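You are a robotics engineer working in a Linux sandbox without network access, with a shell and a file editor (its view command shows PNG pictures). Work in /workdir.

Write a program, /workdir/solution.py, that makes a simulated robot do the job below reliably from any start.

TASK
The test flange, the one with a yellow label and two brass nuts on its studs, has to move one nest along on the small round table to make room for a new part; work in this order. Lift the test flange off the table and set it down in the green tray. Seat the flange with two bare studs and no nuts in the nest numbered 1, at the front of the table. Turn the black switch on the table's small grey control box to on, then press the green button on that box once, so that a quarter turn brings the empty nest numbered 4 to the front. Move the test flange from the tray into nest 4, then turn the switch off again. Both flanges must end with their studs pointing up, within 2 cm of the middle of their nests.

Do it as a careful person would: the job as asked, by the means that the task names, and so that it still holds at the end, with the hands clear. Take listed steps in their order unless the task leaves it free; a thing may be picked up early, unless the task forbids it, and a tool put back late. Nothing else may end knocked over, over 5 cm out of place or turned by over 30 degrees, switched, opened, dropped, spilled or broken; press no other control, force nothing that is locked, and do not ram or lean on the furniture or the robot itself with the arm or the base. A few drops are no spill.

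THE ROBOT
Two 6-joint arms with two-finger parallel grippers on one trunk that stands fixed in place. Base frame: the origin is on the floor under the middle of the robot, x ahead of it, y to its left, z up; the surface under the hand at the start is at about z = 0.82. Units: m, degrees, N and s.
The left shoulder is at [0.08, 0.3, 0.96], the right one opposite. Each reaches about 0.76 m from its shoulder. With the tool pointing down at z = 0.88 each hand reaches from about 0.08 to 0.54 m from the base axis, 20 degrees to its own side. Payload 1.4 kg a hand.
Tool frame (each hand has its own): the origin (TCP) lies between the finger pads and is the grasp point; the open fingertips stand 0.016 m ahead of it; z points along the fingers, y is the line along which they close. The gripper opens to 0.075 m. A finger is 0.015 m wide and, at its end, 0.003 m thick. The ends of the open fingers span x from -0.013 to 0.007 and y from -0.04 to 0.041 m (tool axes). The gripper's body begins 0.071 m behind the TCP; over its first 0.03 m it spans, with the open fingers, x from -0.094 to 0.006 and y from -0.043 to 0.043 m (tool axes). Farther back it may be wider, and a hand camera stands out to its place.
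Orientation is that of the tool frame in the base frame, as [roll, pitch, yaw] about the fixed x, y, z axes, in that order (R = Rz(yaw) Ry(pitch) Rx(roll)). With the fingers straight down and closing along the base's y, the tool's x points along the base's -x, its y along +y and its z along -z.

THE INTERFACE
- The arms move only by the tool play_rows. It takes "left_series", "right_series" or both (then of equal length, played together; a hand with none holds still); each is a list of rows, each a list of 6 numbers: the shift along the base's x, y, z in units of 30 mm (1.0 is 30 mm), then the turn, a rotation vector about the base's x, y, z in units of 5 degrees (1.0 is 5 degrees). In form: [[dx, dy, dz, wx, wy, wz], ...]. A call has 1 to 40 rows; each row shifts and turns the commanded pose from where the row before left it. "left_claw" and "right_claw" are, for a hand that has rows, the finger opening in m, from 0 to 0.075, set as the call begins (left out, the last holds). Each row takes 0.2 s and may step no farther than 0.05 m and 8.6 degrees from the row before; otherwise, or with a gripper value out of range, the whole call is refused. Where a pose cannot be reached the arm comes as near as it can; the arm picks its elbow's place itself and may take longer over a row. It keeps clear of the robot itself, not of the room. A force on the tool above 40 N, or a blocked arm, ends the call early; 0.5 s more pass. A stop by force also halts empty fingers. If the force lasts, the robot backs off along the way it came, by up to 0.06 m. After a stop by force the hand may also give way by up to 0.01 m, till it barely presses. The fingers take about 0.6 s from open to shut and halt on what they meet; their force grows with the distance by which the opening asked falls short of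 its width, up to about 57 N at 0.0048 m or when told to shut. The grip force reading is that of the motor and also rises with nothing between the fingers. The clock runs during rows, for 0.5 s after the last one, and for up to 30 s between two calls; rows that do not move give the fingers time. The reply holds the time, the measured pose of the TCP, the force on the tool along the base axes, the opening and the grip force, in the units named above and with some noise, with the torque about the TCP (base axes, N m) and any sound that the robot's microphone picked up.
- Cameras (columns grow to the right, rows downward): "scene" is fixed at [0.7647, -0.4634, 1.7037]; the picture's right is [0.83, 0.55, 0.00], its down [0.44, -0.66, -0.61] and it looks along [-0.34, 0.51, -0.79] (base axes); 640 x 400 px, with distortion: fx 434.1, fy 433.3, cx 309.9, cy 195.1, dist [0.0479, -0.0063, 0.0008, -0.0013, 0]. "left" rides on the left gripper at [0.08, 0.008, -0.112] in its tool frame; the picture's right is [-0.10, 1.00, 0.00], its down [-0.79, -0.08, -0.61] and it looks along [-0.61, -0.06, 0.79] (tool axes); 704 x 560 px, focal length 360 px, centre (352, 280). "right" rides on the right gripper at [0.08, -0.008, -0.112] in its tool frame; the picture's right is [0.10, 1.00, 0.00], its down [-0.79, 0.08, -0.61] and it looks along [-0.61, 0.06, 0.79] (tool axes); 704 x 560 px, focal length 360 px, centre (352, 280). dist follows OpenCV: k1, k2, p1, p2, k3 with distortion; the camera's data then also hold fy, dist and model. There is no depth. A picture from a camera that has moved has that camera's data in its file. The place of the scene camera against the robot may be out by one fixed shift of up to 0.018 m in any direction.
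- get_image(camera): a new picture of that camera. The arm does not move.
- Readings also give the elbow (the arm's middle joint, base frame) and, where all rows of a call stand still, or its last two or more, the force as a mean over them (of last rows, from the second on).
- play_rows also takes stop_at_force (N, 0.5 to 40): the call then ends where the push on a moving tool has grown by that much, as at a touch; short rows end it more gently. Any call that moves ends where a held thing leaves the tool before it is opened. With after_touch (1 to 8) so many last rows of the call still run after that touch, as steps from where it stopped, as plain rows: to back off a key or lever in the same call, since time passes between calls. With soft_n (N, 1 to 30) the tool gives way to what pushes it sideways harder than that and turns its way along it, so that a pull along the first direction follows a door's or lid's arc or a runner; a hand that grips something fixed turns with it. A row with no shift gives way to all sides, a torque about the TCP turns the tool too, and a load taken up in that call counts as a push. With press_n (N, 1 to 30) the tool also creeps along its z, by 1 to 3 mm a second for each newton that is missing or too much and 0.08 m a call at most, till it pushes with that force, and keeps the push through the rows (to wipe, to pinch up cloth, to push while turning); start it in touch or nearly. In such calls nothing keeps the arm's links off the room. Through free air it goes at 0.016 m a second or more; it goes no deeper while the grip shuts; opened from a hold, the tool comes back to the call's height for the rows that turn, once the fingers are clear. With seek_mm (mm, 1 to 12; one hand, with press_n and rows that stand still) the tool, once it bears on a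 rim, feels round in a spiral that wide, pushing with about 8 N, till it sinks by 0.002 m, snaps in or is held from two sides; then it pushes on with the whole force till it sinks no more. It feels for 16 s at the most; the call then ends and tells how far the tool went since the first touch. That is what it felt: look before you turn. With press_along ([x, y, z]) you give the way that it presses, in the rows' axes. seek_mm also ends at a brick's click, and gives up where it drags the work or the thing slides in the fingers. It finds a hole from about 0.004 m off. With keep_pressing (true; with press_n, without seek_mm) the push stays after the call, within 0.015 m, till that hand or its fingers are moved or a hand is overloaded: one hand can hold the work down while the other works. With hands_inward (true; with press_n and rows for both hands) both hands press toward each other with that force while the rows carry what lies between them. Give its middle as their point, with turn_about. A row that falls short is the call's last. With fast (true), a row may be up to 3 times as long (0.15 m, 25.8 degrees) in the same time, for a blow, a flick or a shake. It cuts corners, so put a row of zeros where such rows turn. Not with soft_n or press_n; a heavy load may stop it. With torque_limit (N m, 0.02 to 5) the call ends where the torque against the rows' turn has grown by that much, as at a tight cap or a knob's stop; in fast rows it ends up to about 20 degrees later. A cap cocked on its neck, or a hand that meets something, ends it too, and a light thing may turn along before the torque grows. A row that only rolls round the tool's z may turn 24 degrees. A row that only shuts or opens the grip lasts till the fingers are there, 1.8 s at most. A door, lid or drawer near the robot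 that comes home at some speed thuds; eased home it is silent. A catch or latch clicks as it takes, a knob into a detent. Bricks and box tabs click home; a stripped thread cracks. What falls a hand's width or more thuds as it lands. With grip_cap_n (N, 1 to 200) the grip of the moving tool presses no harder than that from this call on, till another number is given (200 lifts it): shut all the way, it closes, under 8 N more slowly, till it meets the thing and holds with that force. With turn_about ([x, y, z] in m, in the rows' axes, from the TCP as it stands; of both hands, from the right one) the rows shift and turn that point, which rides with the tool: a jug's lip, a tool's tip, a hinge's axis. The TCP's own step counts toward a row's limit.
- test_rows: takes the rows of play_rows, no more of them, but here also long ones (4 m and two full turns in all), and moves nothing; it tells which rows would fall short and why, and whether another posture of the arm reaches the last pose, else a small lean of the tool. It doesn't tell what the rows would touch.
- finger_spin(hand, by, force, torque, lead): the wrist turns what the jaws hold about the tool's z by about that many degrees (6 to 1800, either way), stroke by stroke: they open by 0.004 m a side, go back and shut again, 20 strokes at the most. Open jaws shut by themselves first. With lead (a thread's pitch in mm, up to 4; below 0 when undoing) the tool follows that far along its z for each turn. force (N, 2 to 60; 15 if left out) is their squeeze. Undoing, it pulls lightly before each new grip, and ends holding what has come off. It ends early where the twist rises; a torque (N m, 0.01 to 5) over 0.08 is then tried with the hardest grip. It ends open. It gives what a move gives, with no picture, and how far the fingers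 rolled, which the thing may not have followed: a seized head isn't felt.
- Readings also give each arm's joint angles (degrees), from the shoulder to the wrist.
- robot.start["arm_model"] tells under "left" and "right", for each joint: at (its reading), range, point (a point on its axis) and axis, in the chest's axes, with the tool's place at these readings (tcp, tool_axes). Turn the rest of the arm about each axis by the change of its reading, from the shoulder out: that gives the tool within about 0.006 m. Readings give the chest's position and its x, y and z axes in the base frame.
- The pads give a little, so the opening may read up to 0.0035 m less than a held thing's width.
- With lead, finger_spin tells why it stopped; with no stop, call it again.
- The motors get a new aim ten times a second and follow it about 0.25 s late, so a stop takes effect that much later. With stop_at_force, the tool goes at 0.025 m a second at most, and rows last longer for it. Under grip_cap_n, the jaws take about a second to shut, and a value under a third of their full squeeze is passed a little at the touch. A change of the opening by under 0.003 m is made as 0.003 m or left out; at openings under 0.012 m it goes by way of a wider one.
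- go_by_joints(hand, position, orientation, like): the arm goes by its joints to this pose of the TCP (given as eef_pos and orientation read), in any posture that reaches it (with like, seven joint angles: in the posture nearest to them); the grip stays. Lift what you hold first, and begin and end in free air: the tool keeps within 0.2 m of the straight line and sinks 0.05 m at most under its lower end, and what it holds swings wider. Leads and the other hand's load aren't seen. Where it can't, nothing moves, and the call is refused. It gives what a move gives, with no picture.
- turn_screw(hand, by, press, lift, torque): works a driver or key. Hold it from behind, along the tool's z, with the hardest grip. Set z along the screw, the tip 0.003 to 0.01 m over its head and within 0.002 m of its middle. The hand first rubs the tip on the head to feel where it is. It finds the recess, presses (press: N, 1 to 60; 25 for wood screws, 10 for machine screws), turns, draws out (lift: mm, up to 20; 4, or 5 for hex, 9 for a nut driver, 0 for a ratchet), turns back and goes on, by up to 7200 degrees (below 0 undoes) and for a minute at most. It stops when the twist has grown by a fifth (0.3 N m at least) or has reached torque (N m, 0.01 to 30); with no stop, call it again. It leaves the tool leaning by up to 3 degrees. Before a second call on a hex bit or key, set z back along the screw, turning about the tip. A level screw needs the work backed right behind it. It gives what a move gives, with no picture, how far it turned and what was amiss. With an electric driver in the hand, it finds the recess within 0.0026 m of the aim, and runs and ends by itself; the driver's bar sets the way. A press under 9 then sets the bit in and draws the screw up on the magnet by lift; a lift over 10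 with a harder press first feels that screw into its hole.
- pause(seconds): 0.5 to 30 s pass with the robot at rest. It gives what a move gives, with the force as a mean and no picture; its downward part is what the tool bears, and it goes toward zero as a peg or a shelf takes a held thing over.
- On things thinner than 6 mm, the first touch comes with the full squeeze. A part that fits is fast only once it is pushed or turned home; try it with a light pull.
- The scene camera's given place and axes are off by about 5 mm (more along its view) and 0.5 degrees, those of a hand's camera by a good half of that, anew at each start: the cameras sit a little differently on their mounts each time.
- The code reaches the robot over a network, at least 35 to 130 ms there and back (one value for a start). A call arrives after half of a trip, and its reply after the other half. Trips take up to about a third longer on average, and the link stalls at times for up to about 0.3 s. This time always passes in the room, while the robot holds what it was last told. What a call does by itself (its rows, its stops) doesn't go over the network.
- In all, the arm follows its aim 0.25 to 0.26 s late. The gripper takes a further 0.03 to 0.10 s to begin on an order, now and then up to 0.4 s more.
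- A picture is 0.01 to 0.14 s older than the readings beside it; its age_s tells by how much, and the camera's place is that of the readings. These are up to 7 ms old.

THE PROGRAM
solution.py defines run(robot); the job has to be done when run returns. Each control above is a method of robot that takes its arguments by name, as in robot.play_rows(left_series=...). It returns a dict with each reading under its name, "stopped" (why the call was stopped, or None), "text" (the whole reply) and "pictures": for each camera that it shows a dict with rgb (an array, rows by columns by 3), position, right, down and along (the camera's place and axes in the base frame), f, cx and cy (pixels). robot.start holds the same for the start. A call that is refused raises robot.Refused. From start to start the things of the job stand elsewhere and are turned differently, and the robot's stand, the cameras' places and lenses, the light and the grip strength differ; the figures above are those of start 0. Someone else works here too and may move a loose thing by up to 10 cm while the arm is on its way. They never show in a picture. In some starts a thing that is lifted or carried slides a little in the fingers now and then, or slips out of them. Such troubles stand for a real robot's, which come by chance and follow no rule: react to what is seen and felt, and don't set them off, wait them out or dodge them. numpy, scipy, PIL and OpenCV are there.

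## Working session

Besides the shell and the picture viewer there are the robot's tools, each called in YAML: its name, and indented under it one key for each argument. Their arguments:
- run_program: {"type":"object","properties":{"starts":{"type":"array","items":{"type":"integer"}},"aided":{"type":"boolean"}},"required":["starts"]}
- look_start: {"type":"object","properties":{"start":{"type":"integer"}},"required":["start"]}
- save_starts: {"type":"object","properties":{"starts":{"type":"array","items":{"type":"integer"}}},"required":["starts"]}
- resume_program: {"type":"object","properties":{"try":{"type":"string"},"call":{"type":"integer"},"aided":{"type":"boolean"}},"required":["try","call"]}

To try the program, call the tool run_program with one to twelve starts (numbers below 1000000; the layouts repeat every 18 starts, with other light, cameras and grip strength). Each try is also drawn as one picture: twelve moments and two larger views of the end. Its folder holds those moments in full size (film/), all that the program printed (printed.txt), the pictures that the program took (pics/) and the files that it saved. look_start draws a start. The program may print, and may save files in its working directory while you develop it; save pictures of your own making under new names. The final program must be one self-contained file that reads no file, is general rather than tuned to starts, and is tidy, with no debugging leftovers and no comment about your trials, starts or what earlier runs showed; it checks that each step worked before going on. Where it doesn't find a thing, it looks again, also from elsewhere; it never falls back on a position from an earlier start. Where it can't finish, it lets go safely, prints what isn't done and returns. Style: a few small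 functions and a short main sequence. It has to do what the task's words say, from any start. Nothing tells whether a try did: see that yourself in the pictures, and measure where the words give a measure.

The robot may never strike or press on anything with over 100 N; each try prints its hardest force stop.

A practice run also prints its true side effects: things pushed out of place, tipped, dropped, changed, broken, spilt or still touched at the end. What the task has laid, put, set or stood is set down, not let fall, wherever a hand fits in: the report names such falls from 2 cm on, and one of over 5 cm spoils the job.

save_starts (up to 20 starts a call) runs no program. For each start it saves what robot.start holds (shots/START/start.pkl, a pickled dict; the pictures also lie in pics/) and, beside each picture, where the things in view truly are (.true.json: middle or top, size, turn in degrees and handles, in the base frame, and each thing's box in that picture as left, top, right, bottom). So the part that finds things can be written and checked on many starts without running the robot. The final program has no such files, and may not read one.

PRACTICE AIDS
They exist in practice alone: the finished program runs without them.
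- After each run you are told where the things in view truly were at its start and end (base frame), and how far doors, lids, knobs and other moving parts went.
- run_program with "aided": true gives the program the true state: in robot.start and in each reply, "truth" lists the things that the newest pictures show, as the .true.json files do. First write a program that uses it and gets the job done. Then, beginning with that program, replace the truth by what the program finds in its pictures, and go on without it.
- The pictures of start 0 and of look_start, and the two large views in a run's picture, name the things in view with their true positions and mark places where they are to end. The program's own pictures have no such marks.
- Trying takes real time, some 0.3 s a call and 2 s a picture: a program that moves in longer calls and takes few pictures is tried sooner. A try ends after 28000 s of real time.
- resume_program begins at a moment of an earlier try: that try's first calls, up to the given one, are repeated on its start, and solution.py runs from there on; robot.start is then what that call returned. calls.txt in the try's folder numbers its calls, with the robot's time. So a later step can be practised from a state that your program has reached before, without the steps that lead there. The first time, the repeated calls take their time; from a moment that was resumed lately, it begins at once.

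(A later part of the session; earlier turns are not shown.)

run_program:
  starts: [0,17,3,5,8,12]
  aided: true

```text
start 0: the program ran to its end; ended at 256 s after 145 calls; force stops 0; side effects: none; picture: runs/008_start0/film.png
truly, at the start (base frame, m): studded test flange middle [0.583, -0.026, 0.905], turned -90.0 degrees; green tray top [0.403, 0.234, 0.823], turned -134.0 degrees; bare studded flange middle [0.391, -0.163, 0.837], turned -90.0 degrees; round table nest one top [0.587, -0.025, 0.888], turned -90.0 degrees; round table power switch middle [0.531, -0.248, 0.872], turned to 0.0 degrees (shut 0.0, open 90.0); round table index button middle [0.531, -0.309, 0.865], slid to -0.0 (shut 0.0, open 0.004); round table nest four top [0.715, 0.103, 0.888], turned -180.0 degrees; green tray middle [0.403, 0.234, 0.84], turned -134.0 degrees; steel cup middle [0.61, -0.43, 0.845], turned -90.0 degrees; brass nut middle [0.583, -0.072, 0.898], turned -90.0 degrees; brass nut middle [0.583, 0.02, 0.898], turned -90.0 degrees; stud middle [0.655, -0.516, 0.827], turned 120.0 degrees; steel flange middle [0.715, -0.15, 0.891], turned 0.0 degrees; rusty flange middle [0.758, 0.278, 0.827], turned -93.0 degrees; stud middle [0.641, -0.578, 0.827], turned -25.0 degrees; scale tare button middle [0.736, -0.468, 0.861], slid to -0.0 (shut 0.0, open 0.004)
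truly, at the end (base frame, m): studded test flange middle [0.584, -0.025, 0.905], turned -89.0 degrees; green tray top [0.403, 0.234, 0.823], turned -134.0 degrees; bare studded flange middle [0.711, -0.159, 0.907], turned 4.0 degrees; round table nest one top [0.714, -0.153, 0.888], turned 0.0 degrees; round table power switch middle [0.531, -0.248, 0.872], turned to -0.0 degrees (shut 0.0, open 90.0); round table index button middle [0.531, -0.309, 0.865], slid to -0.0 (shut 0.0, open 0.004); round table nest four top [0.587, -0.024, 0.888], turned -90.0 degrees; green tray middle [0.403, 0.234, 0.84], turned -134.0 degrees; steel cup middle [0.61, -0.43, 0.845], turned -90.0 degrees; brass nut middle [0.585, -0.071, 0.898], turned -89.0 degrees; brass nut middle [0.583, 0.021, 0.898], turned -89.0 degrees; stud middle [0.655, -0.516, 0.827], turned 120.0 degrees; stud middle [0.641, -0.578, 0.827], turned -25.0 degrees; scale power button middle [0.736, -0.422, 0.861], slid to -0.0 (shut 0.0, open 0.004)
truly, parts that move: round table power switch turns from 0 (shut) to 90 (open) degrees: 0 at the start, 0 to 90 on the way, -0 at the end; round table index button slides from 0 (shut) to 4 (open) mm: -0 at the start, -0 to 4 on the way, -0 at the end; scale tare button slides from 0 (shut) to 4 (open) mm: -0 at the start, -0 to -0 on the way, -0 at the end; small round table turns from 0 (shut) to 360 (open) degrees: 0 at the start, 0 to 89.7 on the way, 89.7 at the end; scale power button slides from 0 (shut) to 4 (open) mm: -0 at the start, -0 to -0 on the way, -0 at the end; scale pan slides from 0 (shut) to 8 (open) mm: -0 at the start, -0 to -0 on the way, -0 at the end
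226 move<let_go<transfer to=[568  32 995] h=-42 l=40 err=[-0.   1.5 -9.1] [0.4 1.2 0.3] op=40.3   
#131 picture left look_for<transfer<<module>
     table_model@131 span=12 [717.5 -22.1 891.2] yaw -0.1 tilt [0.  0.2] moved=[-1.  2.  3.] q=[0.61] shown=0.87
     errors left [-1.2  0.  -1.5 -0.4 -2.6 -1.4] [ 4.7 -1.   0.4] [-0.4 -0.4 -0.1]
     test@131 span=15 [588.  -25.2 887.2] yaw 90.7 tilt [0.2 0.5] moved=[-1. -3. -1.] q=[0.68 0.68 0.68] shown=1.00
#132 l t=231 move<travel<park to=[ 330  330 1020] h=-0 l=25 err=[3.8 2.4 3.2] [ 0.2 -0.3  0.4] op=75.1   
#133 r t=234 move<travel<look_at_switch to=[ 485 -275  960] h=3 l=30 err=[ 0.6  3.9 -1.2] [0.1 0.6 0.6] op=75.1   
#134 picture right look_at_switch<set_switch<<module>
     box_model@134 span=25 [ 535.3 -254.1  862.7] yaw -0.6 tilt [0.4 0.3] moved=[ 0. -2.  1.] q=[0.78 0.78 0.78] shown=1.00
     switch angle -45.0
#135 r t=238 move<travel<hover_at_box to=[ 532 -250  948] h=-46 l=28 err=[-0.1  1.7  1.9] [ 0.3  0.1 -0. ] op=30.1   
#136 picture right hover_at_box<set_switch<<module>
     box_model@136 span=25 [ 529.9 -253.6  861.4] yaw -0.3 tilt [0.2 0.3] moved=[-5.  0. -1.] q=[0.86 0.86 0.86] shown=1.00
#137 r t=240 move<descend<set_switch to=[ 526 -250  897] h=-45 l=28 err=[ 0.1  1.  -4.2] [ 0.3  0.9 -0.3] op=30.1   
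#138 r t=242 fingers<set_switch<<module> to=[ 526 -250  891] h=-45 l=28 err=[-0.2  2.3  0.8] [ 0.3  0.9 -0.1] op=8.8   
#139 r t=247 move<set_switch<<module> to=[ 526 -257  891] h=48 l=28 err=[2.4 2.8 0.5] [ 0.3 -0.7 -2.5] op=8.8   ['heard: click']
#140 r t=249 fingers<set_switch<<module> to=[ 526 -257  891] h=48 l=28 err=[0.  1.7 0.4] [-0.3 -0.5 -0.6] op=29.9   
#141 r t=250 move<set_switch<<module> to=[ 526 -257  946] h=48 l=28 err=[-0.8  2.3 -8.3] [-0.5  0.9 -0.1] op=29.9   
#142 r t=253 move<travel<look_at_switch to=[ 480 -277  960] h=3 l=30 err=[ 0.8  1.1 -3.2] [0.  0.8 0.3] op=75.1   
#143 picture right look_at_switch<set_switch<<module>
     box_model@143 span=25 [ 534.7 -251.9  862.7] yaw 0.1 tilt [ 0.5 -0. ] moved=[5. 2. 1.] q=[0.78 0.78 0.77] shown=1.00
     switch angle 42.0
#144 r t=256 move<travel<park to=[ 330 -330 1020] h=-0 l=25 err=[2.6 2.3 0.3] [-0.1 -0.3 -0.3] op=75.1   
#145 picture scene check_flanges<<module>
     test@145 span=15 [587.5 -26.  887.8] yaw 90.7 tilt [-0.1  0.6] moved=[-3. -2. -0.] q=[0.51 0.5  0.5 ] shown=1.00
     bare@145 span=15 [ 714.1 -160.5  887.5] yaw -179.7 tilt [0.  1.3] moved=[-4. -9. -1.] q=[0.57 0.56] shown=1.00

start 17: the program ran to its end; ended at 209 s after 118 calls; force stops 0; side effects: none; picture: runs/008_start17/film.png
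truly, at the start (base frame, m): studded test flange middle [0.716, -0.012, 0.905], turned -90.0 degrees; green tray top [0.491, 0.188, 0.823], turned 65.0 degrees; bare studded flange middle [0.487, -0.074, 0.837], turned -90.0 degrees; round table nest one top [0.687, 0.025, 0.888], turned -90.0 degrees; round table power switch middle [0.631, -0.198, 0.872], turned to 0.0 degrees (shut 0.0, open 90.0); round table index button middle [0.631, -0.259, 0.865], slid to -0.0 (shut 0.0, open 0.004); round table nest four top [0.815, 0.153, 0.888], turned 180.0 degrees; green tray middle [0.491, 0.188, 0.84], turned 65.0 degrees; steel cup middle [0.71, -0.38, 0.845], turned -90.0 degrees; brass nut middle [0.716, -0.058, 0.898], turned -90.0 degrees; brass nut middle [0.716, 0.034, 0.898], turned -90.0 degrees; stud middle [0.741, -0.528, 0.827], turned -25.0 degrees; stud middle [0.79, -0.518, 0.827], turned -170.0 degrees
truly, at the end (base frame, m): studded test flange middle [0.686, 0.023, 0.905], turned -90.0 degrees; green tray top [0.491, 0.188, 0.823], turned 65.0 degrees; bare studded flange middle [0.814, -0.102, 0.905], turned -3.0 degrees; round table nest one top [0.814, -0.103, 0.888], turned 0.0 degrees; round table power switch middle [0.631, -0.198, 0.872], turned to 0.0 degrees (shut 0.0, open 90.0); round table index button middle [0.631, -0.259, 0.865], slid to -0.0 (shut 0.0, open 0.004); round table nest four top [0.687, 0.026, 0.888], turned -90.0 degrees; green tray middle [0.491, 0.188, 0.84], turned 65.0 degrees; steel cup middle [0.71, -0.38, 0.845], turned -90.0 degrees
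truly, parts that move: round table power switch turns from 0 (shut) to 90 (open) degrees: 0 at the start, 0 to 90 on the way, 0 at the end; round table index button slides from 0 (shut) to 4 (open) mm: -0 at the start, -0 to 4 on the way, -0 at the end; small round table turns from 0 (shut) to 360 (open) degrees: -0 at the start, -0 to 89.7 on the way, 89.7 at the end; scale power button slides from 0 (shut) to 4 (open) mm: -0 at the start, -0 to -0 on the way, -0 at the end; scale tare button slides from 0 (shut) to 4 (open) mm: -0 at the start, -0 to -0 on the way, -0 at the end; scale pan slides from 0 (shut) to 8 (open) mm: -0 at the start, -0 to -0 on the way, -0 at the end
0.4] yaw -0.2 tilt [-0.2  0.2] moved=[1. 2. 2.] q=[0.53] shown=0.95
     errors left [-0.4  0.3 -1.4  0.2 -0.9 -1.8] [ 4.7 -1.5 -2.9] [-0.5 -0.1 -0. ]
     test@102 span=15 [686.4  22.1 888.3] yaw 89.5 tilt [0.2 0.3] moved=[-1. -2.  0.] q=[0.72 0.72 0.72] shown=1.00
#103 l t=182 move<travel<park to=[ 330  330 1020] h=-0 l=25 err=[2.4 0.8 1.9] [ 0.2 -0.2  0.1] op=74.5   
#104 r t=185 move<travel<look_at_switch to=[ 579 -230  960] h=8 l=30 err=[-1.6  0.4  4.5] [-0.  -0.5  0.5] op=74.8   
#105 picture right look_at_switch<set_switch<<module>
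     box_model@105 span=25 [ 631.3 -204.2  860.1] yaw -0.3 tilt [0.3 0.2] moved=[ 3. -1.  3.] q=[0.83 0.83 0.83] shown=1.00
     switch angle -42.0
#106 r t=189 move<travel<hover_at_box to=[ 621 -198  944] h=-42 l=46 err=[-2.4 -1.8  8.2] [ 0.4 -0.5  0.3] op=30.2   
#107 picture right hover_at_box<set_switch<<module>
     box_model@107 span=25 [ 627.5 -200.9  860.1] yaw -0.1 tilt [0.5 0.1] moved=[-4.  3. -0.] q=[0.81 0.81 0.81] shown=0.97
#108 r t=192 move<descend<set_switch to=[ 620 -194  895] h=-42 l=46 err=[-2.1 -0.4 -5.1] [-0.1  0.9  0.1] op=30.2   
#109 r t=192 settle<descend<set_switch to=[ 620 -194  889] h=-42 l=46 err=[ 0.1  0.6 -0.5] [0.2 0.  0.1] op=30.2   
#110 r t=194 fingers<set_switch<<module> to=[ 620 -194  889] h=-42 l=46 err=[ 1.6  2.1 -0.6] [ 0.4 -0.6  0.2] op=8.9   
#111 r t=199 move<set_switch<<module> to=[ 621 -209  889] h=48 l=46 err=[ 4.7 -2.2 -1.6] [ 0.4 -1.  -2.7] op=8.9   ['heard: click']
#113 go_by_joints recover<fingers<set_switch None
#113 r t=202 fingers<set_switch<<module> to=[ 626 -211  902] h=45 l=47 err=[-2.1 -0.1 -8.3] [-0.   0.8 -0.1] op=29.9 EARLY  
#114 r t=203 move<set_switch<<module> to=[ 626 -211  957] h=45 l=47 err=[  0.1  -0.2 -10. ] [-0.1  1.  -0.1] op=29.9   
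#115 r t=206 move<travel<look_at_switch to=[ 578 -228  960] h=8 l=30 err=[ 1.  -1.  -2.8] [0.1 0.1 0.2] op=74.9   
#116 picture right look_at_switch<set_switch<<module>
     box_model@116 span=25 [ 630.6 -201.   860.8] yaw -0.0 tilt [0.3 0.2] moved=[ 3. -0.  1.] q=[0.85 0.85 0.85] shown=1.00
     switch angle 45.0
#117 r t=209 move<travel<park to=[ 330 -330 1020] h=-0 l=25 err=[2.  1.1 1. ] [-0.3 -0.1  0.1] op=74.9   
#118 picture scene check_flanges<<module>
     test@118 span=15 [687.7  20.7 887.3] yaw 88.3 tilt [0.1 1.5] moved=[ 1. -3. -1.] q=[0.51 0.51 0.5 ] shown=1.00
     bare@118 span=15 [ 814.  -104.8  887.7] yaw 177.9 tilt [-0.3  1.3] moved=[-0. -0. -0.] q=[0.64 0.64 0.64] shown=0.94

start 3: the program ran to its end; ended at 231 s after 125 calls; force stops 0; side effects: none; picture: runs/008_start3/film.png
truly, at the start (base frame, m): studded test flange middle [0.663, -0.012, 0.905], turned -90.0 degrees; green tray top [0.452, 0.187, 0.823], turned 137.0 degrees; bare studded flange middle [0.44, -0.068, 0.837], turned -90.0 degrees; round table nest one top [0.637, 0.025, 0.888], turned -90.0 degrees; round table power switch middle [0.581, -0.198, 0.872], turned to 0.0 degrees (shut 0.0, open 90.0); round table index button middle [0.581, -0.259, 0.865], slid to -0.0 (shut 0.0, open 0.004); round table nest four top [0.765, 0.153, 0.888], turned 180.0 degrees; green tray middle [0.452, 0.187, 0.84], turned 137.0 degrees; brass nut middle [0.663, -0.058, 0.898], turned -90.0 degrees; brass nut middle [0.663, 0.034, 0.898], turned -90.0 degrees; rusty flange middle [0.808, 0.328, 0.827], turned -93.0 degrees; steel flange middle [0.765, -0.1, 0.891], turned 0.0 degrees; stud middle [0.718, -0.579, 0.827], turned 65.0 degrees; steel flange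 middle [0.807, 0.45, 0.827], turned -86.0 degrees
truly, at the end (base frame, m): studded test flange middle [0.634, 0.026, 0.905], turned -91.0 degrees; green tray top [0.452, 0.187, 0.823], turned 137.0 degrees; bare studded flange middle [0.764, -0.101, 0.905], turned 3.0 degrees; round table nest one top [0.764, -0.103, 0.888], turned 0.0 degrees; round table power switch middle [0.581, -0.198, 0.872], turned to -0.0 degrees (shut 0.0, open 90.0); round table index button middle [0.581, -0.259, 0.865], slid to -0.0 (shut 0.0, open 0.004); round table nest four top [0.637, 0.026, 0.888], turned -90.0 degrees; green tray middle [0.452, 0.187, 0.84], turned 137.0 degrees; stud middle [0.649, -0.389, 0.841], turned 88.0 degrees; stud middle [0.661, -0.375, 0.84], turned -87.0 degrees; steel cup middle [0.66, -0.38, 0.845], turned -90.0 degrees; brass nut middle [0.635, 0.072, 0.898], turned -91.0 degrees; stud middle [0.705, -0.466, 0.827], turned 120.0 degrees; brass nut middle [0.633, -0.02, 0.898], turned -91.0 degrees; stud middle [0.691, -0.528, 0.827], turned -25.0 degrees
truly, parts that move: round table power switch turns from 0 (shut) to 90 (open) degrees: 0 at the start, 0 to 90 on the way, -0 at the end; round table index button slides from 0 (shut) to 4 (open) mm: -0 at the start, -0 to 4 on the way, -0 at the end; small round table turns from 0 (shut) to 360 (open) degrees: -0 at the start, -0 to 89.7 on the way, 89.7 at the end; scale power button slides from 0 (shut) to 4 (open) mm: -0 at the start, -0 to -0 on the way, -0 at the end; scale pan slides from 0 (shut) to 8 (open) mm: -0 at the start, -0 to -0 on the way, -0 at the end; scale tare button slides from 0 (shut) to 4 (open) mm: -0 at the start, -0 to -0 on the way, -0 at the end
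<<module>
     box_model@108 span=25 [ 581.  -199.1  862.4] yaw -0.3 tilt [0.3 0.5] moved=[ 2. -1.  1.] q=[0.86 0.86 0.86] shown=1.00
     switch angle -45.0
#109 r t=208 move<travel<hover_at_box to=[ 573 -194  947] h=-45 l=34 err=[ 3.6 -1.3  9.4] [ 0.1 -0.7 -0. ] op=30.2   
#110 picture right hover_at_box<set_switch<<module>
     box_model@110 span=25 [ 580.5 -191.3  863. ] yaw 0.3 tilt [0.2 0.9] moved=[-1.  8.  1.] q=[0.86 0.85 0.85] shown=0.96
#111 r t=210 move<descend<set_switch to=[ 576 -186  899] h=-45 l=35 err=[ 3.9 -0.7  0.6] [ 0.2 -0.  -0.2] op=30.2   
#112 r t=211 settle<descend<set_switch to=[ 576 -186  893] h=-45 l=35 err=[-0.2 -0.5 -4. ] [-0.4  0.6 -0.1] op=30.2   
#113 r t=212 settle<descend<set_switch to=[ 576 -186  893] h=-45 l=35 err=[-0.8 -0.6 -4.5] [-0.4  0.5 -0.1] op=30.2   
#114 r t=213 settle<descend<set_switch to=[ 576 -186  893] h=-45 l=35 err=[-0.3 -0.2  2.4] [ 0.1 -0.2  0.1] op=30.2   
#115 r t=214 settle<descend<set_switch to=[ 576 -186  893] h=-45 l=35 err=[-0.6 -0.2  5. ] [ 0.1 -0.2  0.2] op=30.2   
#116 r t=214 settle<descend<set_switch to=[ 576 -186  893] h=-45 l=35 err=[ 0.9 -0.1  7.3] [ 0.3 -0.7 -0.2] op=30.2   
#117 r t=215 settle<descend<set_switch to=[ 576 -186  893] h=-45 l=35 err=[0.3 1.3 2.4] [ 0.2 -0.2  0.1] op=30.2   
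#118 r t=216 fingers<set_switch<<module> to=[ 576 -186  893] h=-45 l=35 err=[0.3 0.8 2.2] [-0.  -0.   0.1] op=8.7   
#119 r t=222 move<set_switch<<module> to=[ 576 -196  893] h=48 l=33 err=[ 1.8 -5.2  1.3] [-0.2  0.4 -3.1] op=8.7   ['heard: click']
#120 r t=224 fingers<set_switch<<module> to=[ 576 -196  893] h=48 l=33 err=[ 3.  -3.   2.7] [ 0.1 -0.3 -0.8] op=29.6   
#121 r t=225 move<set_switch<<module> to=[ 576 -196  948] h=48 l=33 err=[ 3.6 -2.6 -0.2] [ 0.1 -0.3 -0.8] op=29.6   
#122 r t=228 move<travel<look_at_switch to=[ 531 -220  960] h=10 l=30 err=[ 3.4 -1.9 -5.4] [-0.3  0.3  0.1] op=74.8   
#123 picture right look_at_switch<set_switch<<module>
     box_model@123 span=25 [ 580.5 -196.3  862.4] yaw 0.1 tilt [0.2 0.4] moved=[-0. -5. -1.] q=[0.88 0.88 0.88] shown=1.00
     switch angle 45.0
#124 r t=231 move<travel<park to=[ 330 -330 1020] h=-0 l=25 err=[ 7.1 -0.9  1.2] [-0.4 -0.6 -0.3] op=74.8   
#125 picture scene check_flanges<<module>
     test@125 span=15 [634.5  24.2 888.3] yaw 89.2 tilt [-0.1  0.3] moved=[-3. -0.  0.] q=[0.5 0.5] shown=1.00
     bare@125 span=15 [ 765.6 -103.7  887.9] yaw -176.8 tilt [-1.1  2. ] moved=[ 0. -0. -0.] q=[0.65 0.65 0.65] shown=1.00

start 5: the program ran to its end; ended at 86 s after 36 calls; force stops 0; side effects: studded flange tipped; studded flange was dropped, not set down; picture: runs/008_start5/film.png
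truly, at the start (base frame, m): studded test flange middle [0.684, 0.023, 0.905], turned -90.0 degrees; green tray top [0.451, 0.16, 0.823], turned -94.0 degrees; bare studded flange middle [0.493, -0.066, 0.837], turned -90.0 degrees; round table nest one top [0.687, 0.025, 0.888], turned -90.0 degrees; round table power switch middle [0.631, -0.198, 0.872], turned to 0.0 degrees (shut 0.0, open 90.0); round table index button middle [0.631, -0.259, 0.865], slid to -0.0 (shut 0.0, open 0.004); round table nest four top [0.815, 0.153, 0.888], turned -180.0 degrees; green tray middle [0.451, 0.16, 0.84], turned -94.0 degrees; brass nut middle [0.684, 0.069, 0.898], turned -90.0 degrees; brass nut middle [0.685, -0.023, 0.898], turned -90.0 degrees
truly, at the end (base frame, m): studded test flange middle [0.556, 0.073, 0.836], turned -101.0 degrees; green tray top [0.447, 0.16, 0.823], turned -96.0 degrees; bare studded flange middle [0.493, -0.066, 0.837], turned -90.0 degrees; round table nest one top [0.687, 0.025, 0.888], turned -90.0 degrees; round table power switch middle [0.631, -0.198, 0.872], turned to 0.0 degrees (shut 0.0, open 90.0); round table index button middle [0.631, -0.259, 0.865], slid to -0.0 (shut 0.0, open 0.004); round table nest four top [0.815, 0.153, 0.888], turned -180.0 degrees; green tray middle [0.447, 0.16, 0.84], turned -96.0 degrees; brass nut middle [0.569, 0.117, 0.841], turned -101.0 degrees; brass nut middle [0.551, 0.027, 0.841], turned -101.0 degrees; steel cup middle [0.71, -0.38, 0.845], turned -90.0 degrees
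truly, parts that move: round table power switch turns from 0 (shut) to 90 (open) degrees: 0 at the start, 0 to 0 on the way, 0 at the end; round table index button slides from 0 (shut) to 4 (open) mm: -0 at the start, -0 to -0 on the way, -0 at the end; small round table turns from 0 (shut) to 360 (open) degrees: 0 at the start, 0 to 0 on the way, 0 at the end; scale power button slides from 0 (shut) to 4 (open) mm: -0 at the start, -0 to -0 on the way, -0 at the end
0 [ 783.3 -100.2  820.2] yaw 24.7 tilt [0.1 0.1] moved=[ 192. -170.    0.] q=[0.15 0.19 0.12] shown=0.87
     test@25 span=160 [781.6 -86.9 887.7] yaw 22.8 tilt [0.1 0.3] moved=[ 190. -157.   -0.] q=[0.19 0.16 0.15] shown=1.00
#26 l t=55 move<travel<park to=[ 330  330 1020] h=-0 l=25 err=[ 3.6  0.8 -0.7] [ 0.2 -0.5  0.3] op=75.0   
#27 picture scene views<find<look_for
     test@27 span=160 [494.7 -73.5 819.9] yaw 93.0 tilt [-0.1  0.1] moved=[ -96. -143.   -0.] q=[0.48 0.48 0.47] shown=1.00
     test@27 span=160 [544.2 -94.7 887.8] yaw 85.0 tilt [-0.1  0.2] moved=[ -47. -164.   -0.] q=[0.36 0.34 0.3 ] shown=1.00
#28 l t=61 move<travel<views to=[ 499  110 1000] h=-23 l=24 err=[0.  3.  1.3] [-0.2 -0.7  0.5] op=75.0   
#29 picture left views<find<look_for
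     test@29 span=160 [490.8 -71.5 820.7] yaw 89.7 tilt [-0.3 -0.5] moved=[-100. -141.    1.] q=[0.5 0.5 0.5] shown=1.00
     test@29 span=160 [687.   19.5 888.6] yaw 108.7 tilt [0.  0.2] moved=[ 96. -50.   1.] q=[0.23 0.23 0.21] shown=1.00
#30 l t=66 move<travel<views to=[ 432   52 1000] h=7 l=18 err=[0.4 0.9 2.8] [-0.3 -0.5 -0.1] op=75.0   
#31 picture left views<find<look_for
     test@31 span=160 [491.3 -71.1 820.8] yaw 89.2 tilt [ 0.5 -0.2] moved=[-100. -141.    1.] q=[0.65 0.65 0.65] shown=1.00
     test@31 span=160 [690.8  19.1 888.1] yaw 108.6 tilt [-0.   0.3] moved=[100. -51.   0.] q=[0.27 0.26 0.2 ] shown=0.98
#32 l t=73 move<travel<views to=[ 496  198 1000] h=-53 l=18 err=[-0.7  0.1  1. ] [ 0.4 -0.5  0.1] op=75.0   
#33 picture left views<find<look_for
     test@33 span=160 [762.4 -71.5 820. ] yaw 60.3 tilt [ 0.1 -0. ] moved=[ 171. -141.    0.] q=[0.26 0.25 0.24] shown=1.00
     test@33 span=160 [681.7  29.8 887.8] yaw 121.2 tilt [-0.1 -0.2] moved=[ 91. -40.  -0.] q=[0.19 0.19 0.18] shown=1.00
#34 l t=79 move<travel<views to=[ 573   78 1000] h=-23 l=40 err=[-3.4  2.8  1.5] [ 0.1  0.3 -0.6] op=75.0   
#35 picture left views<find<look_for
     test@35 span=160 [681.3  83.2 820. ] yaw 72.9 tilt [-0.1  0.1] moved=[90. 13. -0.] q=[0.14 0.13 0.11] shown=1.00
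     test@35 span=160 [687.   17.8 887.7] yaw 50.5 tilt [0.3 0.2] moved=[ 96. -52.  -0.] q=[0.22 0.17 0.17] shown=1.00
Stopped: the test flange is not to be seen. Not done: test flange into the tray, bare flange into nest 1, switch on, quarter turn, test flange into nest 4, switch off, last check of both flanges.
#36 l t=86 move<travel<park to=[ 330  330 1020] h=-0 l=25 err=[ 2.6 -0.2 -1.4] [ 0.4 -0.2  0.1] op=75.0

start 8: the program ran to its end; ended at 198 s after 112 calls; force stops 0; side effects: none; picture: runs/008_start8/film.png
truly, at the start (base frame, m): studded test flange middle [0.615, -0.012, 0.905], turned -90.0 degrees; green tray top [0.419, 0.26, 0.823], turned 8.0 degrees; bare studded flange middle [0.365, -0.09, 0.837], turned -90.0 degrees; round table nest one top [0.587, 0.025, 0.888], turned -90.0 degrees; round table power switch middle [0.531, -0.198, 0.872], turned to 0.0 degrees (shut 0.0, open 90.0); round table index button middle [0.531, -0.259, 0.865], slid to -0.0 (shut 0.0, open 0.004); round table nest four top [0.715, 0.153, 0.888], turned 180.0 degrees; green tray middle [0.419, 0.26, 0.84], turned 8.0 degrees; steel cup middle [0.61, -0.38, 0.845], turned -90.0 degrees; brass nut middle [0.615, -0.058, 0.898], turned -90.0 degrees; stud middle [0.641, -0.528, 0.827], turned -25.0 degrees; brass nut middle [0.615, 0.034, 0.898], turned -90.0 degrees; rusty flange middle [0.758, 0.328, 0.827], turned -93.0 degrees; steel flange middle [0.715, -0.1, 0.891], turned 0.0 degrees; steel flange middle [0.757, 0.45, 0.827], turned -86.0 degrees; stud middle [0.668, -0.579, 0.827], turned 65.0 degrees
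truly, at the end (base frame, m): studded test flange middle [0.585, 0.027, 0.905], turned -91.0 degrees; green tray top [0.419, 0.26, 0.823], turned 8.0 degrees; bare studded flange middle [0.718, -0.105, 0.905], turned 4.0 degrees; round table nest one top [0.714, -0.103, 0.888], turned 0.0 degrees; round table power switch middle [0.531, -0.198, 0.872], turned to -0.0 degrees (shut 0.0, open 90.0); round table index button middle [0.531, -0.259, 0.865], slid to -0.0 (shut 0.0, open 0.004); round table nest four top [0.587, 0.026, 0.888], turned -90.0 degrees; green tray middle [0.419, 0.26, 0.84], turned 8.0 degrees; stud middle [0.599, -0.389, 0.841], turned 88.0 degrees; stud middle [0.611, -0.375, 0.84], turned -87.0 degrees; steel cup middle [0.61, -0.38, 0.845], turned -90.0 degrees; brass nut middle [0.586, 0.073, 0.898], turned -91.0 degrees; stud middle [0.655, -0.466, 0.827], turned 120.0 degrees; stud middle [0.641, -0.528, 0.827], turned -25.0 degrees; brass nut middle [0.584, -0.019, 0.898], turned -91.0 degrees; scale power button middle [0.736, -0.372, 0.861], slid to -0.0 (shut 0.0, open 0.004)
truly, parts that move: round table power switch turns from 0 (shut) to 90 (open) degrees: 0 at the start, 0 to 90 on the way, -0 at the end; round table index button slides from 0 (shut) to 4 (open) mm: -0 at the start, -0 to 4 on the way, -0 at the end; small round table turns from 0 (shut) to 360 (open) degrees: -0 at the start, -0 to 89.7 on the way, 89.7 at the end; scale power button slides from 0 (shut) to 4 (open) mm: -0 at the start, -0 to -0 on the way, -0 at the end; scale tare button slides from 0 (shut) to 4 (open) mm: -0 at the start, -0 to -0 on the way, -0 at the end; scale pan slides from 0 (shut) to 8 (open) mm: -0 at the start, -0 to -0 on the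 way, -0 at the end
     errors left [ 0.4  0.8 -1.   0.6  1.8  2.1] [ 2.  -1.9 -2.7] [-0.1  0.1  0. ]
     test@96 span=15 [580.9  23.1 888.1] yaw 88.5 tilt [0.8 0.5] moved=[-5.  0.  0.] q=[0.76 0.76 0.76] shown=1.00
#97 l t=172 move<travel<park to=[ 330  330 1020] h=-0 l=25 err=[ 3.1  1.9 -0.1] [0.4 0.1 0.3] op=75.1   
#98 r t=175 move<travel<look_at_switch to=[ 478 -231  960] h=9 l=30 err=[-1.9  1.4 -3.5] [-0.   1.   0.5] op=74.8   
#99 picture right look_at_switch<set_switch<<module>
     box_model@99 span=25 [ 527.8 -203.8  862.5] yaw -0.3 tilt [ 0.5 -0.1] moved=[ 0. -1.  3.] q=[0.8  0.79 0.79] shown=1.00
     switch angle -45.0
#100 r t=179 move<travel<hover_at_box to=[ 524 -200  948] h=-45 l=28 err=[-0.5 -1.5  4.5] [0.5 0.  0.1] op=30.2   
#101 picture right hover_at_box<set_switch<<module>
     box_model@101 span=25 [ 527.1 -198.4  862.1] yaw -0.3 tilt [0.4 0.3] moved=[-1.  5. -0.] q=[0.86 0.86 0.86] shown=1.00
#102 r t=181 move<descend<set_switch to=[ 524 -195  898] h=-45 l=28 err=[ 1.2 -1.3  6.7] [ 0.8 -0.2  0.2] op=30.2   
#103 r t=182 settle<descend<set_switch to=[ 524 -195  892] h=-45 l=28 err=[-1.2  0.4  3. ] [-0.   0.2 -0.1] op=30.2   
#104 r t=182 settle<descend<set_switch to=[ 524 -195  892] h=-45 l=28 err=[ 0.2 -0.2 -1.1] [-0.2 -0.2 -0.1] op=30.2   
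#105 r t=184 fingers<set_switch<<module> to=[ 524 -195  892] h=-45 l=28 err=[ 0.4  0.2 -1.6] [-0.  -0.3  0. ] op=8.9   
#106 r t=189 move<set_switch<<module> to=[ 524 -202  892] h=48 l=28 err=[ 2.3 -2.6 -1.9] [-0.1 -0.1 -2.7] op=8.9   ['heard: click']
#107 r t=191 fingers<set_switch<<module> to=[ 524 -202  892] h=48 l=28 err=[ 1.5 -3.1 -2. ] [-0.5 -0.3 -1.2] op=29.7   
#108 r t=192 move<set_switch<<module> to=[ 524 -202  947] h=48 l=28 err=[-2.4 -3.  -7.3] [-0.8  0.9 -0.8] op=29.7   
#109 r t=195 move<travel<look_at_switch to=[ 478 -227  960] h=10 l=30 err=[ 0.1 -1.1 -4.2] [-0.1  0.8  0.3] op=75.1   
#110 picture right look_at_switch<set_switch<<module>
     box_model@110 span=25 [ 527.6 -201.2  861.9] yaw -0.1 tilt [0.6 0. ] moved=[ 1. -3. -0.] q=[0.8  0.8  0.79] shown=1.00
     switch angle 45.0
#111 r t=198 move<travel<park to=[ 330 -330 1020] h=-0 l=25 err=[ 3.3 -0.8  0.5] [-0.2  0.  -0. ] op=75.1   
#112 picture scene check_flanges<<module>
     test@112 span=15 [583.5  20.8 888.2] yaw 88.4 tilt [-0.7  0.1] moved=[-1. -0.  0.] q=[0.58 0.58 0.57] shown=1.00
     bare@112 span=15 [ 715.2 -112.   887.9] yaw -175.9 tilt [-1.2  1. ] moved=[ 4. -4. -0.] q=[0.67 0.67 0.67] shown=1.00

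start 12: the program ran to its end; ended at 220 s after 129 calls; force stops 0; side effects: none; picture: runs/008_start12/film.png
truly, at the start (base frame, m): studded test flange middle [0.685, 0.022, 0.905], turned -90.0 degrees; green tray top [0.426, 0.162, 0.823], turned -50.0 degrees; bare studded flange middle [0.468, -0.076, 0.837], turned -90.0 degrees; round table nest one top [0.687, 0.025, 0.888], turned -90.0 degrees; round table power switch middle [0.631, -0.198, 0.872], turned to 0.0 degrees (shut 0.0, open 90.0); round table index button middle [0.631, -0.259, 0.865], slid to -0.0 (shut 0.0, open 0.004); round table nest four top [0.815, 0.153, 0.888], turned -180.0 degrees; green tray middle [0.426, 0.162, 0.84], turned -50.0 degrees; brass nut middle [0.686, 0.068, 0.898], turned -90.0 degrees; brass nut middle [0.685, -0.024, 0.898], turned -90.0 degrees
truly, at the end (base frame, m): studded test flange middle [0.685, 0.024, 0.905], turned -90.0 degrees; green tray top [0.426, 0.162, 0.823], turned -50.0 degrees; bare studded flange middle [0.816, -0.103, 0.905], turned 3.0 degrees; round table nest one top [0.814, -0.103, 0.888], turned 0.0 degrees; round table power switch middle [0.631, -0.198, 0.872], turned to -0.0 degrees (shut 0.0, open 90.0); round table index button middle [0.631, -0.259, 0.865], slid to -0.0 (shut 0.0, open 0.004); round table nest four top [0.687, 0.026, 0.888], turned -90.0 degrees; green tray middle [0.426, 0.162, 0.84], turned -50.0 degrees; steel cup middle [0.71, -0.38, 0.845], turned -90.0 degrees
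truly, parts that move: round table power switch turns from 0 (shut) to 90 (open) degrees: 0 at the start, 0 to 90 on the way, -0 at the end; round table index button slides from 0 (shut) to 4 (open) mm: -0 at the start, -0 to 4 on the way, -0 at the end; small round table turns from 0 (shut) to 360 (open) degrees: 0 at the start, 0 to 89.7 on the way, 89.7 at the end; scale power button slides from 0 (shut) to 4 (open) mm: -0 at the start, -0 to -0 on the way, -0 at the end; scale pan slides from 0 (shut) to 8 (open) mm: -0 at the start, -0 to -0 on the way, -0 at the end; scale tare button slides from 0 (shut) to 4 (open) mm: -0 at the start, -0 to -0 on the way, -0 at the end
 -223  960] h=8 l=30 err=[-3.   1.9  3.3] [-0.1 -0.5  0.3] op=74.9   
#112 picture right look_at_switch<set_switch<<module>
     box_model@112 span=25 [ 629.5 -196.   861. ] yaw -0.3 tilt [0.4 0.4] moved=[ 1. -1.  1.] q=[0.87 0.87 0.87] shown=1.00
     switch angle -45.0
#113 r t=197 move<travel<hover_at_box to=[ 619 -188  944] h=-45 l=50 err=[-4.8 -1.9  2.7] [-0.1  0.5  0.2] op=30.4   
#114 picture right hover_at_box<set_switch<<module>
#115 r t=198 hover_at_box<set_switch<<module> to=[ 619 -188  944] h=-45 l=50 err=[-4.8 -1.7  2.9] [-0.   0.4  0.2] op=30.4   
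#116 picture right hover_at_box<set_switch<<module>
#117 r t=199 hover_at_box<set_switch<<module> to=[ 619 -188  944] h=-45 l=50 err=[-4.8 -1.7  2.9] [-0.   0.4  0.2] op=30.4   
#118 picture right hover_at_box<set_switch<<module>
#119 r t=200 hover_at_box<set_switch<<module> to=[ 619 -188  944] h=-45 l=50 err=[-4.7 -1.6  2.9] [-0.   0.4  0.2] op=30.4   
     box_model@118 span=25 [ 629.6 -191.2  862. ] yaw 0.2 tilt [0.6 0.3] moved=[0. 5. 1.] q=[0.79 0.79 0.79] shown=0.97
#120 r t=202 move<descend<set_switch to=[ 622 -183  896] h=-45 l=50 err=[-2.4 -0.4  9.7] [ 0.1 -0.3 -0.1] op=30.4   
#121 r t=203 settle<descend<set_switch to=[ 622 -183  890] h=-45 l=50 err=[0.6 0.4 1.4] [ 0.1 -0.4  0. ] op=30.4   
#122 r t=205 fingers<set_switch<<module> to=[ 622 -183  890] h=-45 l=50 err=[2.1 1.8 1.2] [ 0.6 -0.6  0.1] op=8.9   
#123 r t=210 move<set_switch<<module> to=[ 622 -200  890] h=48 l=49 err=[ 1.2 -3.1 -0.5] [ 0.1 -0.5 -2.8] op=8.9   ['heard: click']
#124 r t=212 fingers<set_switch<<module> to=[ 622 -200  890] h=48 l=49 err=[-2.8 -1.3 -0.9] [ 0.1 -0.1 -0.9] op=29.7   
#125 r t=213 move<set_switch<<module> to=[ 622 -200  945] h=48 l=49 err=[ -2.6  -0.9 -13.7] [-0.   1.3 -0.7] op=29.7   
#126 r t=216 move<travel<look_at_switch to=[ 580 -219  960] h=9 l=30 err=[-2.7 -1.   3.7] [-0.  -0.5  0. ] op=74.2   
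#127 picture right look_at_switch<set_switch<<module>
     box_model@127 span=25 [ 629.1 -193.2  861.1] yaw -0.0 tilt [0.4 0.5] moved=[-1. -2. -1.] q=[0.9 0.9 0.9] shown=1.00
     switch angle 45.0
#128 r t=219 move<travel<park to=[ 330 -330 1020] h=-0 l=25 err=[ 0.3 -0.3 -2.5] [-0.3 -0.2 -0.3] op=74.2   
#129 picture scene check_flanges<<module>
     test@129 span=15 [684.2  27.4 887.9] yaw 89.2 tilt [-0.4  0.3] moved=[-1. -2. -0.] q=[0.58 0.58] shown=1.00
     bare@129 span=15 [ 815.5 -101.1  887.7] yaw -177.4 tilt [-1.3  1.2] moved=[ 2. -2. -0.] q=[0.61 0.61 0.61] shown=1.00
```

```bash
cd /workdir; grep -v '^$' runs/008_start5/printed.txt | cut -c1-330 | head -62; ls runs/008_start5/pics | head -50
```

```text
#1 l t=2 move<travel<park to=[ 330  330 1020] h=-0 l=25 err=[ 0.6 -0.3  0.1] [0.2 0.3 0.5] op=75.0   
#2 r t=5 move<travel<park to=[ 330 -330 1020] h=-0 l=25 err=[ 0.5 -0.2 -1.1] [-0.2  0.4 -0.1] op=75.0   
#3 picture scene find_table<survey<<module>
     table_model@3 span=250 [823.9  11.4 887.9] yaw 0.1 tilt [-0.1 -0. ] moved=[74. 11. -0.] q=[0.78 0.77 0.77] shown=0.84
#4 l t=10 move<travel<sight_table to=[ 506  132 1020] h=-21 l=30 err=[-1.7  1.3  1.6] [-0.3 -0.4  0.4] op=75.0   
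#5 picture left sight_table<find_table<survey
     table_model@5 span=55 [812.4  25.7 873.6] yaw -1.1 tilt [ 0.7 -3. ] moved=[-11.  14. -14.] q=[0.64 0.63 0.63] shown=0.85
     errors left [-0.  -0.  -0.5 -1.2  1.5 -2.2] [-0.1 -0.1  0.3] [ 0. -0. -0.]
#6 r t=14 move<travel<sight_table to=[ 509 -117 1020] h=22 l=30 err=[ 0.2 -1.1  2.5] [ 0.2 -0.2 -0.5] op=75.0   
#7 picture right sight_table<find_table<survey
     table_model@7 span=55 [814.8  37.5 904.6] yaw 2.1 tilt [-2.7  0.6] moved=[-9. 26. 17.] q=[0.66 0.66 0.66] shown=0.74
     errors right [-0.5  0.2  0.2  1.6 -0.4  2.1] [-0.5 -0.5 -0.4] [-0.   0.1  0. ]
     errors left [ 0.1 -0.9  0.4 -1.1  1.6 -2.1] [ 1.6  0.2 -0.1] [ 0.  -0.1 -0. ]
     errors right [-1.   0.7 -0.4  1.7 -0.6  1.7] [-1.7 -1.5 -0.2] [-0.1  0.2  0.1]
     tray_model@3 span=70 [451.4 154.  817.4] yaw 86.3 tilt [-0.2  0.3] moved=[-2.  3. -3.] q=[0.8  0.8  0.76] shown=1.00
     box_model@3 span=250 [ 631.  -204.1  860.4] yaw 0.9 tilt [0.1 0. ] moved=[31. -4.  0.] q=[0.71 0.7  0.7 ] shown=0.97
     test@5 span=100 [781.8 -25.4 820.7] yaw 59.6 tilt [-0.1  0.1] moved=[ 95. -45.   1.] q=[0.32 0.32 0.31] shown=1.00
     test@5 span=100 [687.3  15.9 886.9] yaw 88.7 tilt [0.2 0.2] moved=[ 0. -3. -1.] q=[0.64 0.64 0.64] shown=1.00
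     bare@3 span=220 [496.5 -73.  820.3] yaw 88.8 tilt [ 0.2 -0.1] moved=[  2. -93.   0.] q=[0.62 0.62 0.62] shown=1.00
     bare@3 span=220 [686.2  15.6 887.9] yaw 89.3 tilt [-0.2  0.1] moved=[191.  -4.  -0.] q=[0.57 0.46 0.46] shown=1.00
#8 r t=26 move<travel<park to=[ 330 -330 1020] h=-0 l=25 err=[ 3.6 -0.8  0.4] [-0.  -0.3 -0.2] op=75.0   
#9 l t=29 move<travel<pick_up to=[679  66 972] h=-24 l=56 err=[-4.9 -0.8  2.1] [0.2 0.7 0.2] op=40.0   
#10 picture left look_for<pick_up<transfer
#11 l t=30 look_for<pick_up<transfer to=[679  66 972] h=-24 l=56 err=[-4.8 -0.7  2.5] [0.2 0.6 0.2] op=40.0   
#12 picture left look_for<pick_up<transfer
#13 l t=31 look_for<pick_up<transfer to=[679  66 972] h=-24 l=56 err=[-4.7 -0.6  2.6] [0.2 0.6 0.2] op=40.0   
#14 picture left look_for<pick_up<transfer
#15 l t=32 look_for<pick_up<transfer to=[679  66 972] h=-24 l=56 err=[-4.7 -0.6  2.6] [0.2 0.6 0.2] op=40.0   
     table_model@14 span=12 [817.6  19.4 892.7] yaw 0.2 tilt [-0.   0.5] moved=[3. 0. 5.] q=[0.56] shown=0.93
     errors left [ 0.   0.1 -0.4 -1.1  1.4 -2.1] [ 3.8 -0.3 -3.9] [ 0.1 -0.2  0. ]
     test@14 span=15 [685.3  16.8 888. ] yaw 89.9 tilt [0.2 0.5] moved=[-2.  1.  1.] q=[0.64 0.64 0.64] shown=1.00
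#16 l t=35 move<travel<pick_up to=[682  64 958] h=-17 l=56 err=[-0.8  1.5  5.3] [-0.  -0.4 -0.2] op=40.0   
#17 l t=36 move<descend<pick_up to=[682  64 924] h=-17 l=56 err=[-0.2  0.8  8.2] [-0.1 -0.5 -0.2] op=40.0   
#18 l t=37 settle<descend<pick_up to=[682  64 918] h=-17 l=56 err=[-0.2  0.3  0.3] [0.1 0.2 0.1] op=40.0   
#19 l t=38 fingers<take_stud<pick_up to=[682  64 918] h=-17 l=56 err=[-0.1 -0.   0.3] [-0.1  0.2 -0.1] op=8.3   
#20 l t=40 move<pick_up<transfer to=[679  65 963] h=-17 l=56 err=[ -0.8   0.6 -13.9] [ 0.3  1.4 -0.1] op=8.3   
#22 go_by_joints recover<move<travel None
#22 l t=43 move<travel<carry to=[584 118 996] h=-15 l=60 err=[-0.6  0.1 -9.9] [ 0.3  0.7 -0. ] op=0.0 EARLY  
#23 l t=45 fingers<let_go<transfer to=[584 118 996] h=-15 l=60 err=[-0.3 -0.6 -9.3] [ 0.3  0.7 -0. ] op=40.0   
#24 l t=47 move<let_go<transfer to=[ 584  118 1066] h=-15 l=60 err=[ 1.7 -1.  -8.7] [ 0.2  0.6 -0. ] op=40.0   
#25 picture left look_for<transfer<<module>
     test@25 span=15 [591.2  69.8 820. ] yaw 92.1 tilt [-0.  0.] moved=[0. 0. 0.] q=[0. 0. 0.] shown=0.00
     test@25 span=160 [ 783.3 -100.2  820.2] yaw 24.7 tilt [0.1 0.1] moved=[ 192. -170.    0.] q=[0.15 0.19 0.12] shown=0.87
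     test@25 span=160 [781.6 -86.9 887.7] yaw 22.8 tilt [0.1 0.3] moved=[ 190. -157.   -0.] q=[0.19 0.16 0.15] shown=1.00
#26 l t=55 move<travel<park to=[ 330  330 1020] h=-0 l=25 err=[ 3.6  0.8 -0.7] [ 0.2 -0.5  0.3] op=75.0   
#27 picture scene views<find<look_for
     test@27 span=160 [494.7 -73.5 819.9] yaw 93.0 tilt [-0.1  0.1] moved=[ -96. -143.   -0.] q=[0.48 0.48 0.47] shown=1.00
     test@27 span=160 [544.2 -94.7 887.8] yaw 85.0 tilt [-0.1  0.2] moved=[ -47. -164.   -0.] q=[0.36 0.34 0.3 ] shown=1.00
#28 l t=61 move<travel<views to=[ 499  110 1000] h=-23 l=24 err=[0.  3.  1.3] [-0.2 -0.7  0.5] op=75.0   
#29 picture left views<find<look_for
     test@29 span=160 [490.8 -71.5 820.7] yaw 89.7 tilt [-0.3 -0.5] moved=[-100. -141.    1.] q=[0.5 0.5 0.5] shown=1.00
     test@29 span=160 [687.   19.5 888.6] yaw 108.7 tilt [0.  0.2] moved=[ 96. -50.   1.] q=[0.23 0.23 0.21] shown=1.00
#30 l t=66 move<travel<views to=[ 432   52 1000] h=7 l=18 err=[0.4 0.9 2.8] [-0.3 -0.5 -0.1] op=75.0   
#31 picture left views<find<look_for
     test@31 span=160 [491.3 -71.1 820.8] yaw 89.2 tilt [ 0.5 -0.2] moved=[-100. -141.    1.] q=[0.65 0.65 0.65] shown=1.00
     test@31 span=160 [690.8  19.1 888.1] yaw 108.6 tilt [-0.   0.3] moved=[100. -51.   0.] q=[0.27 0.26 0.2 ] shown=0.98
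#32 l t=73 move<travel<views to=[ 496  198 1000] h=-53 l=18 err=[-0.7  0.1  1. ] [ 0.4 -0.5  0.1] op=75.0   
#33 picture left views<find<look_for
     test@33 span=160 [762.4 -71.5 820. ] yaw 60.3 tilt [ 0.1 -0. ] moved=[ 171. -141.    0.] q=[0.26 0.25 0.24] shown=1.00
     test@33 span=160 [681.7  29.8 887.8] yaw 121.2 tilt [-0.1 -0.2] moved=[ 91. -40.  -0.] q=[0.19 0.19 0.18] shown=1.00
#34 l t=79 move<travel<views to=[ 573   78 1000] h=-23 l=40 err=[-3.4  2.8  1.5] [ 0.1  0.3 -0.6] op=75.0   
#35 picture left views<find<look_for
000_left.json
000_left.png
000_right.json
000_right.png
000_scene.json
000_scene.png
003_scene.json
003_scene.png
005_left.json
005_left.png
008_right.json
008_right.png
012_left.json
012_left.png
014_left.json
014_left.png
017_left.json
017_left.png
030_left.json
030_left.png
033_scene.json
033_scene.png
036_left.json
036_left.png
039_left.json
039_left.png
042_left.json
042_left.png
045_left.json
045_left.png
```

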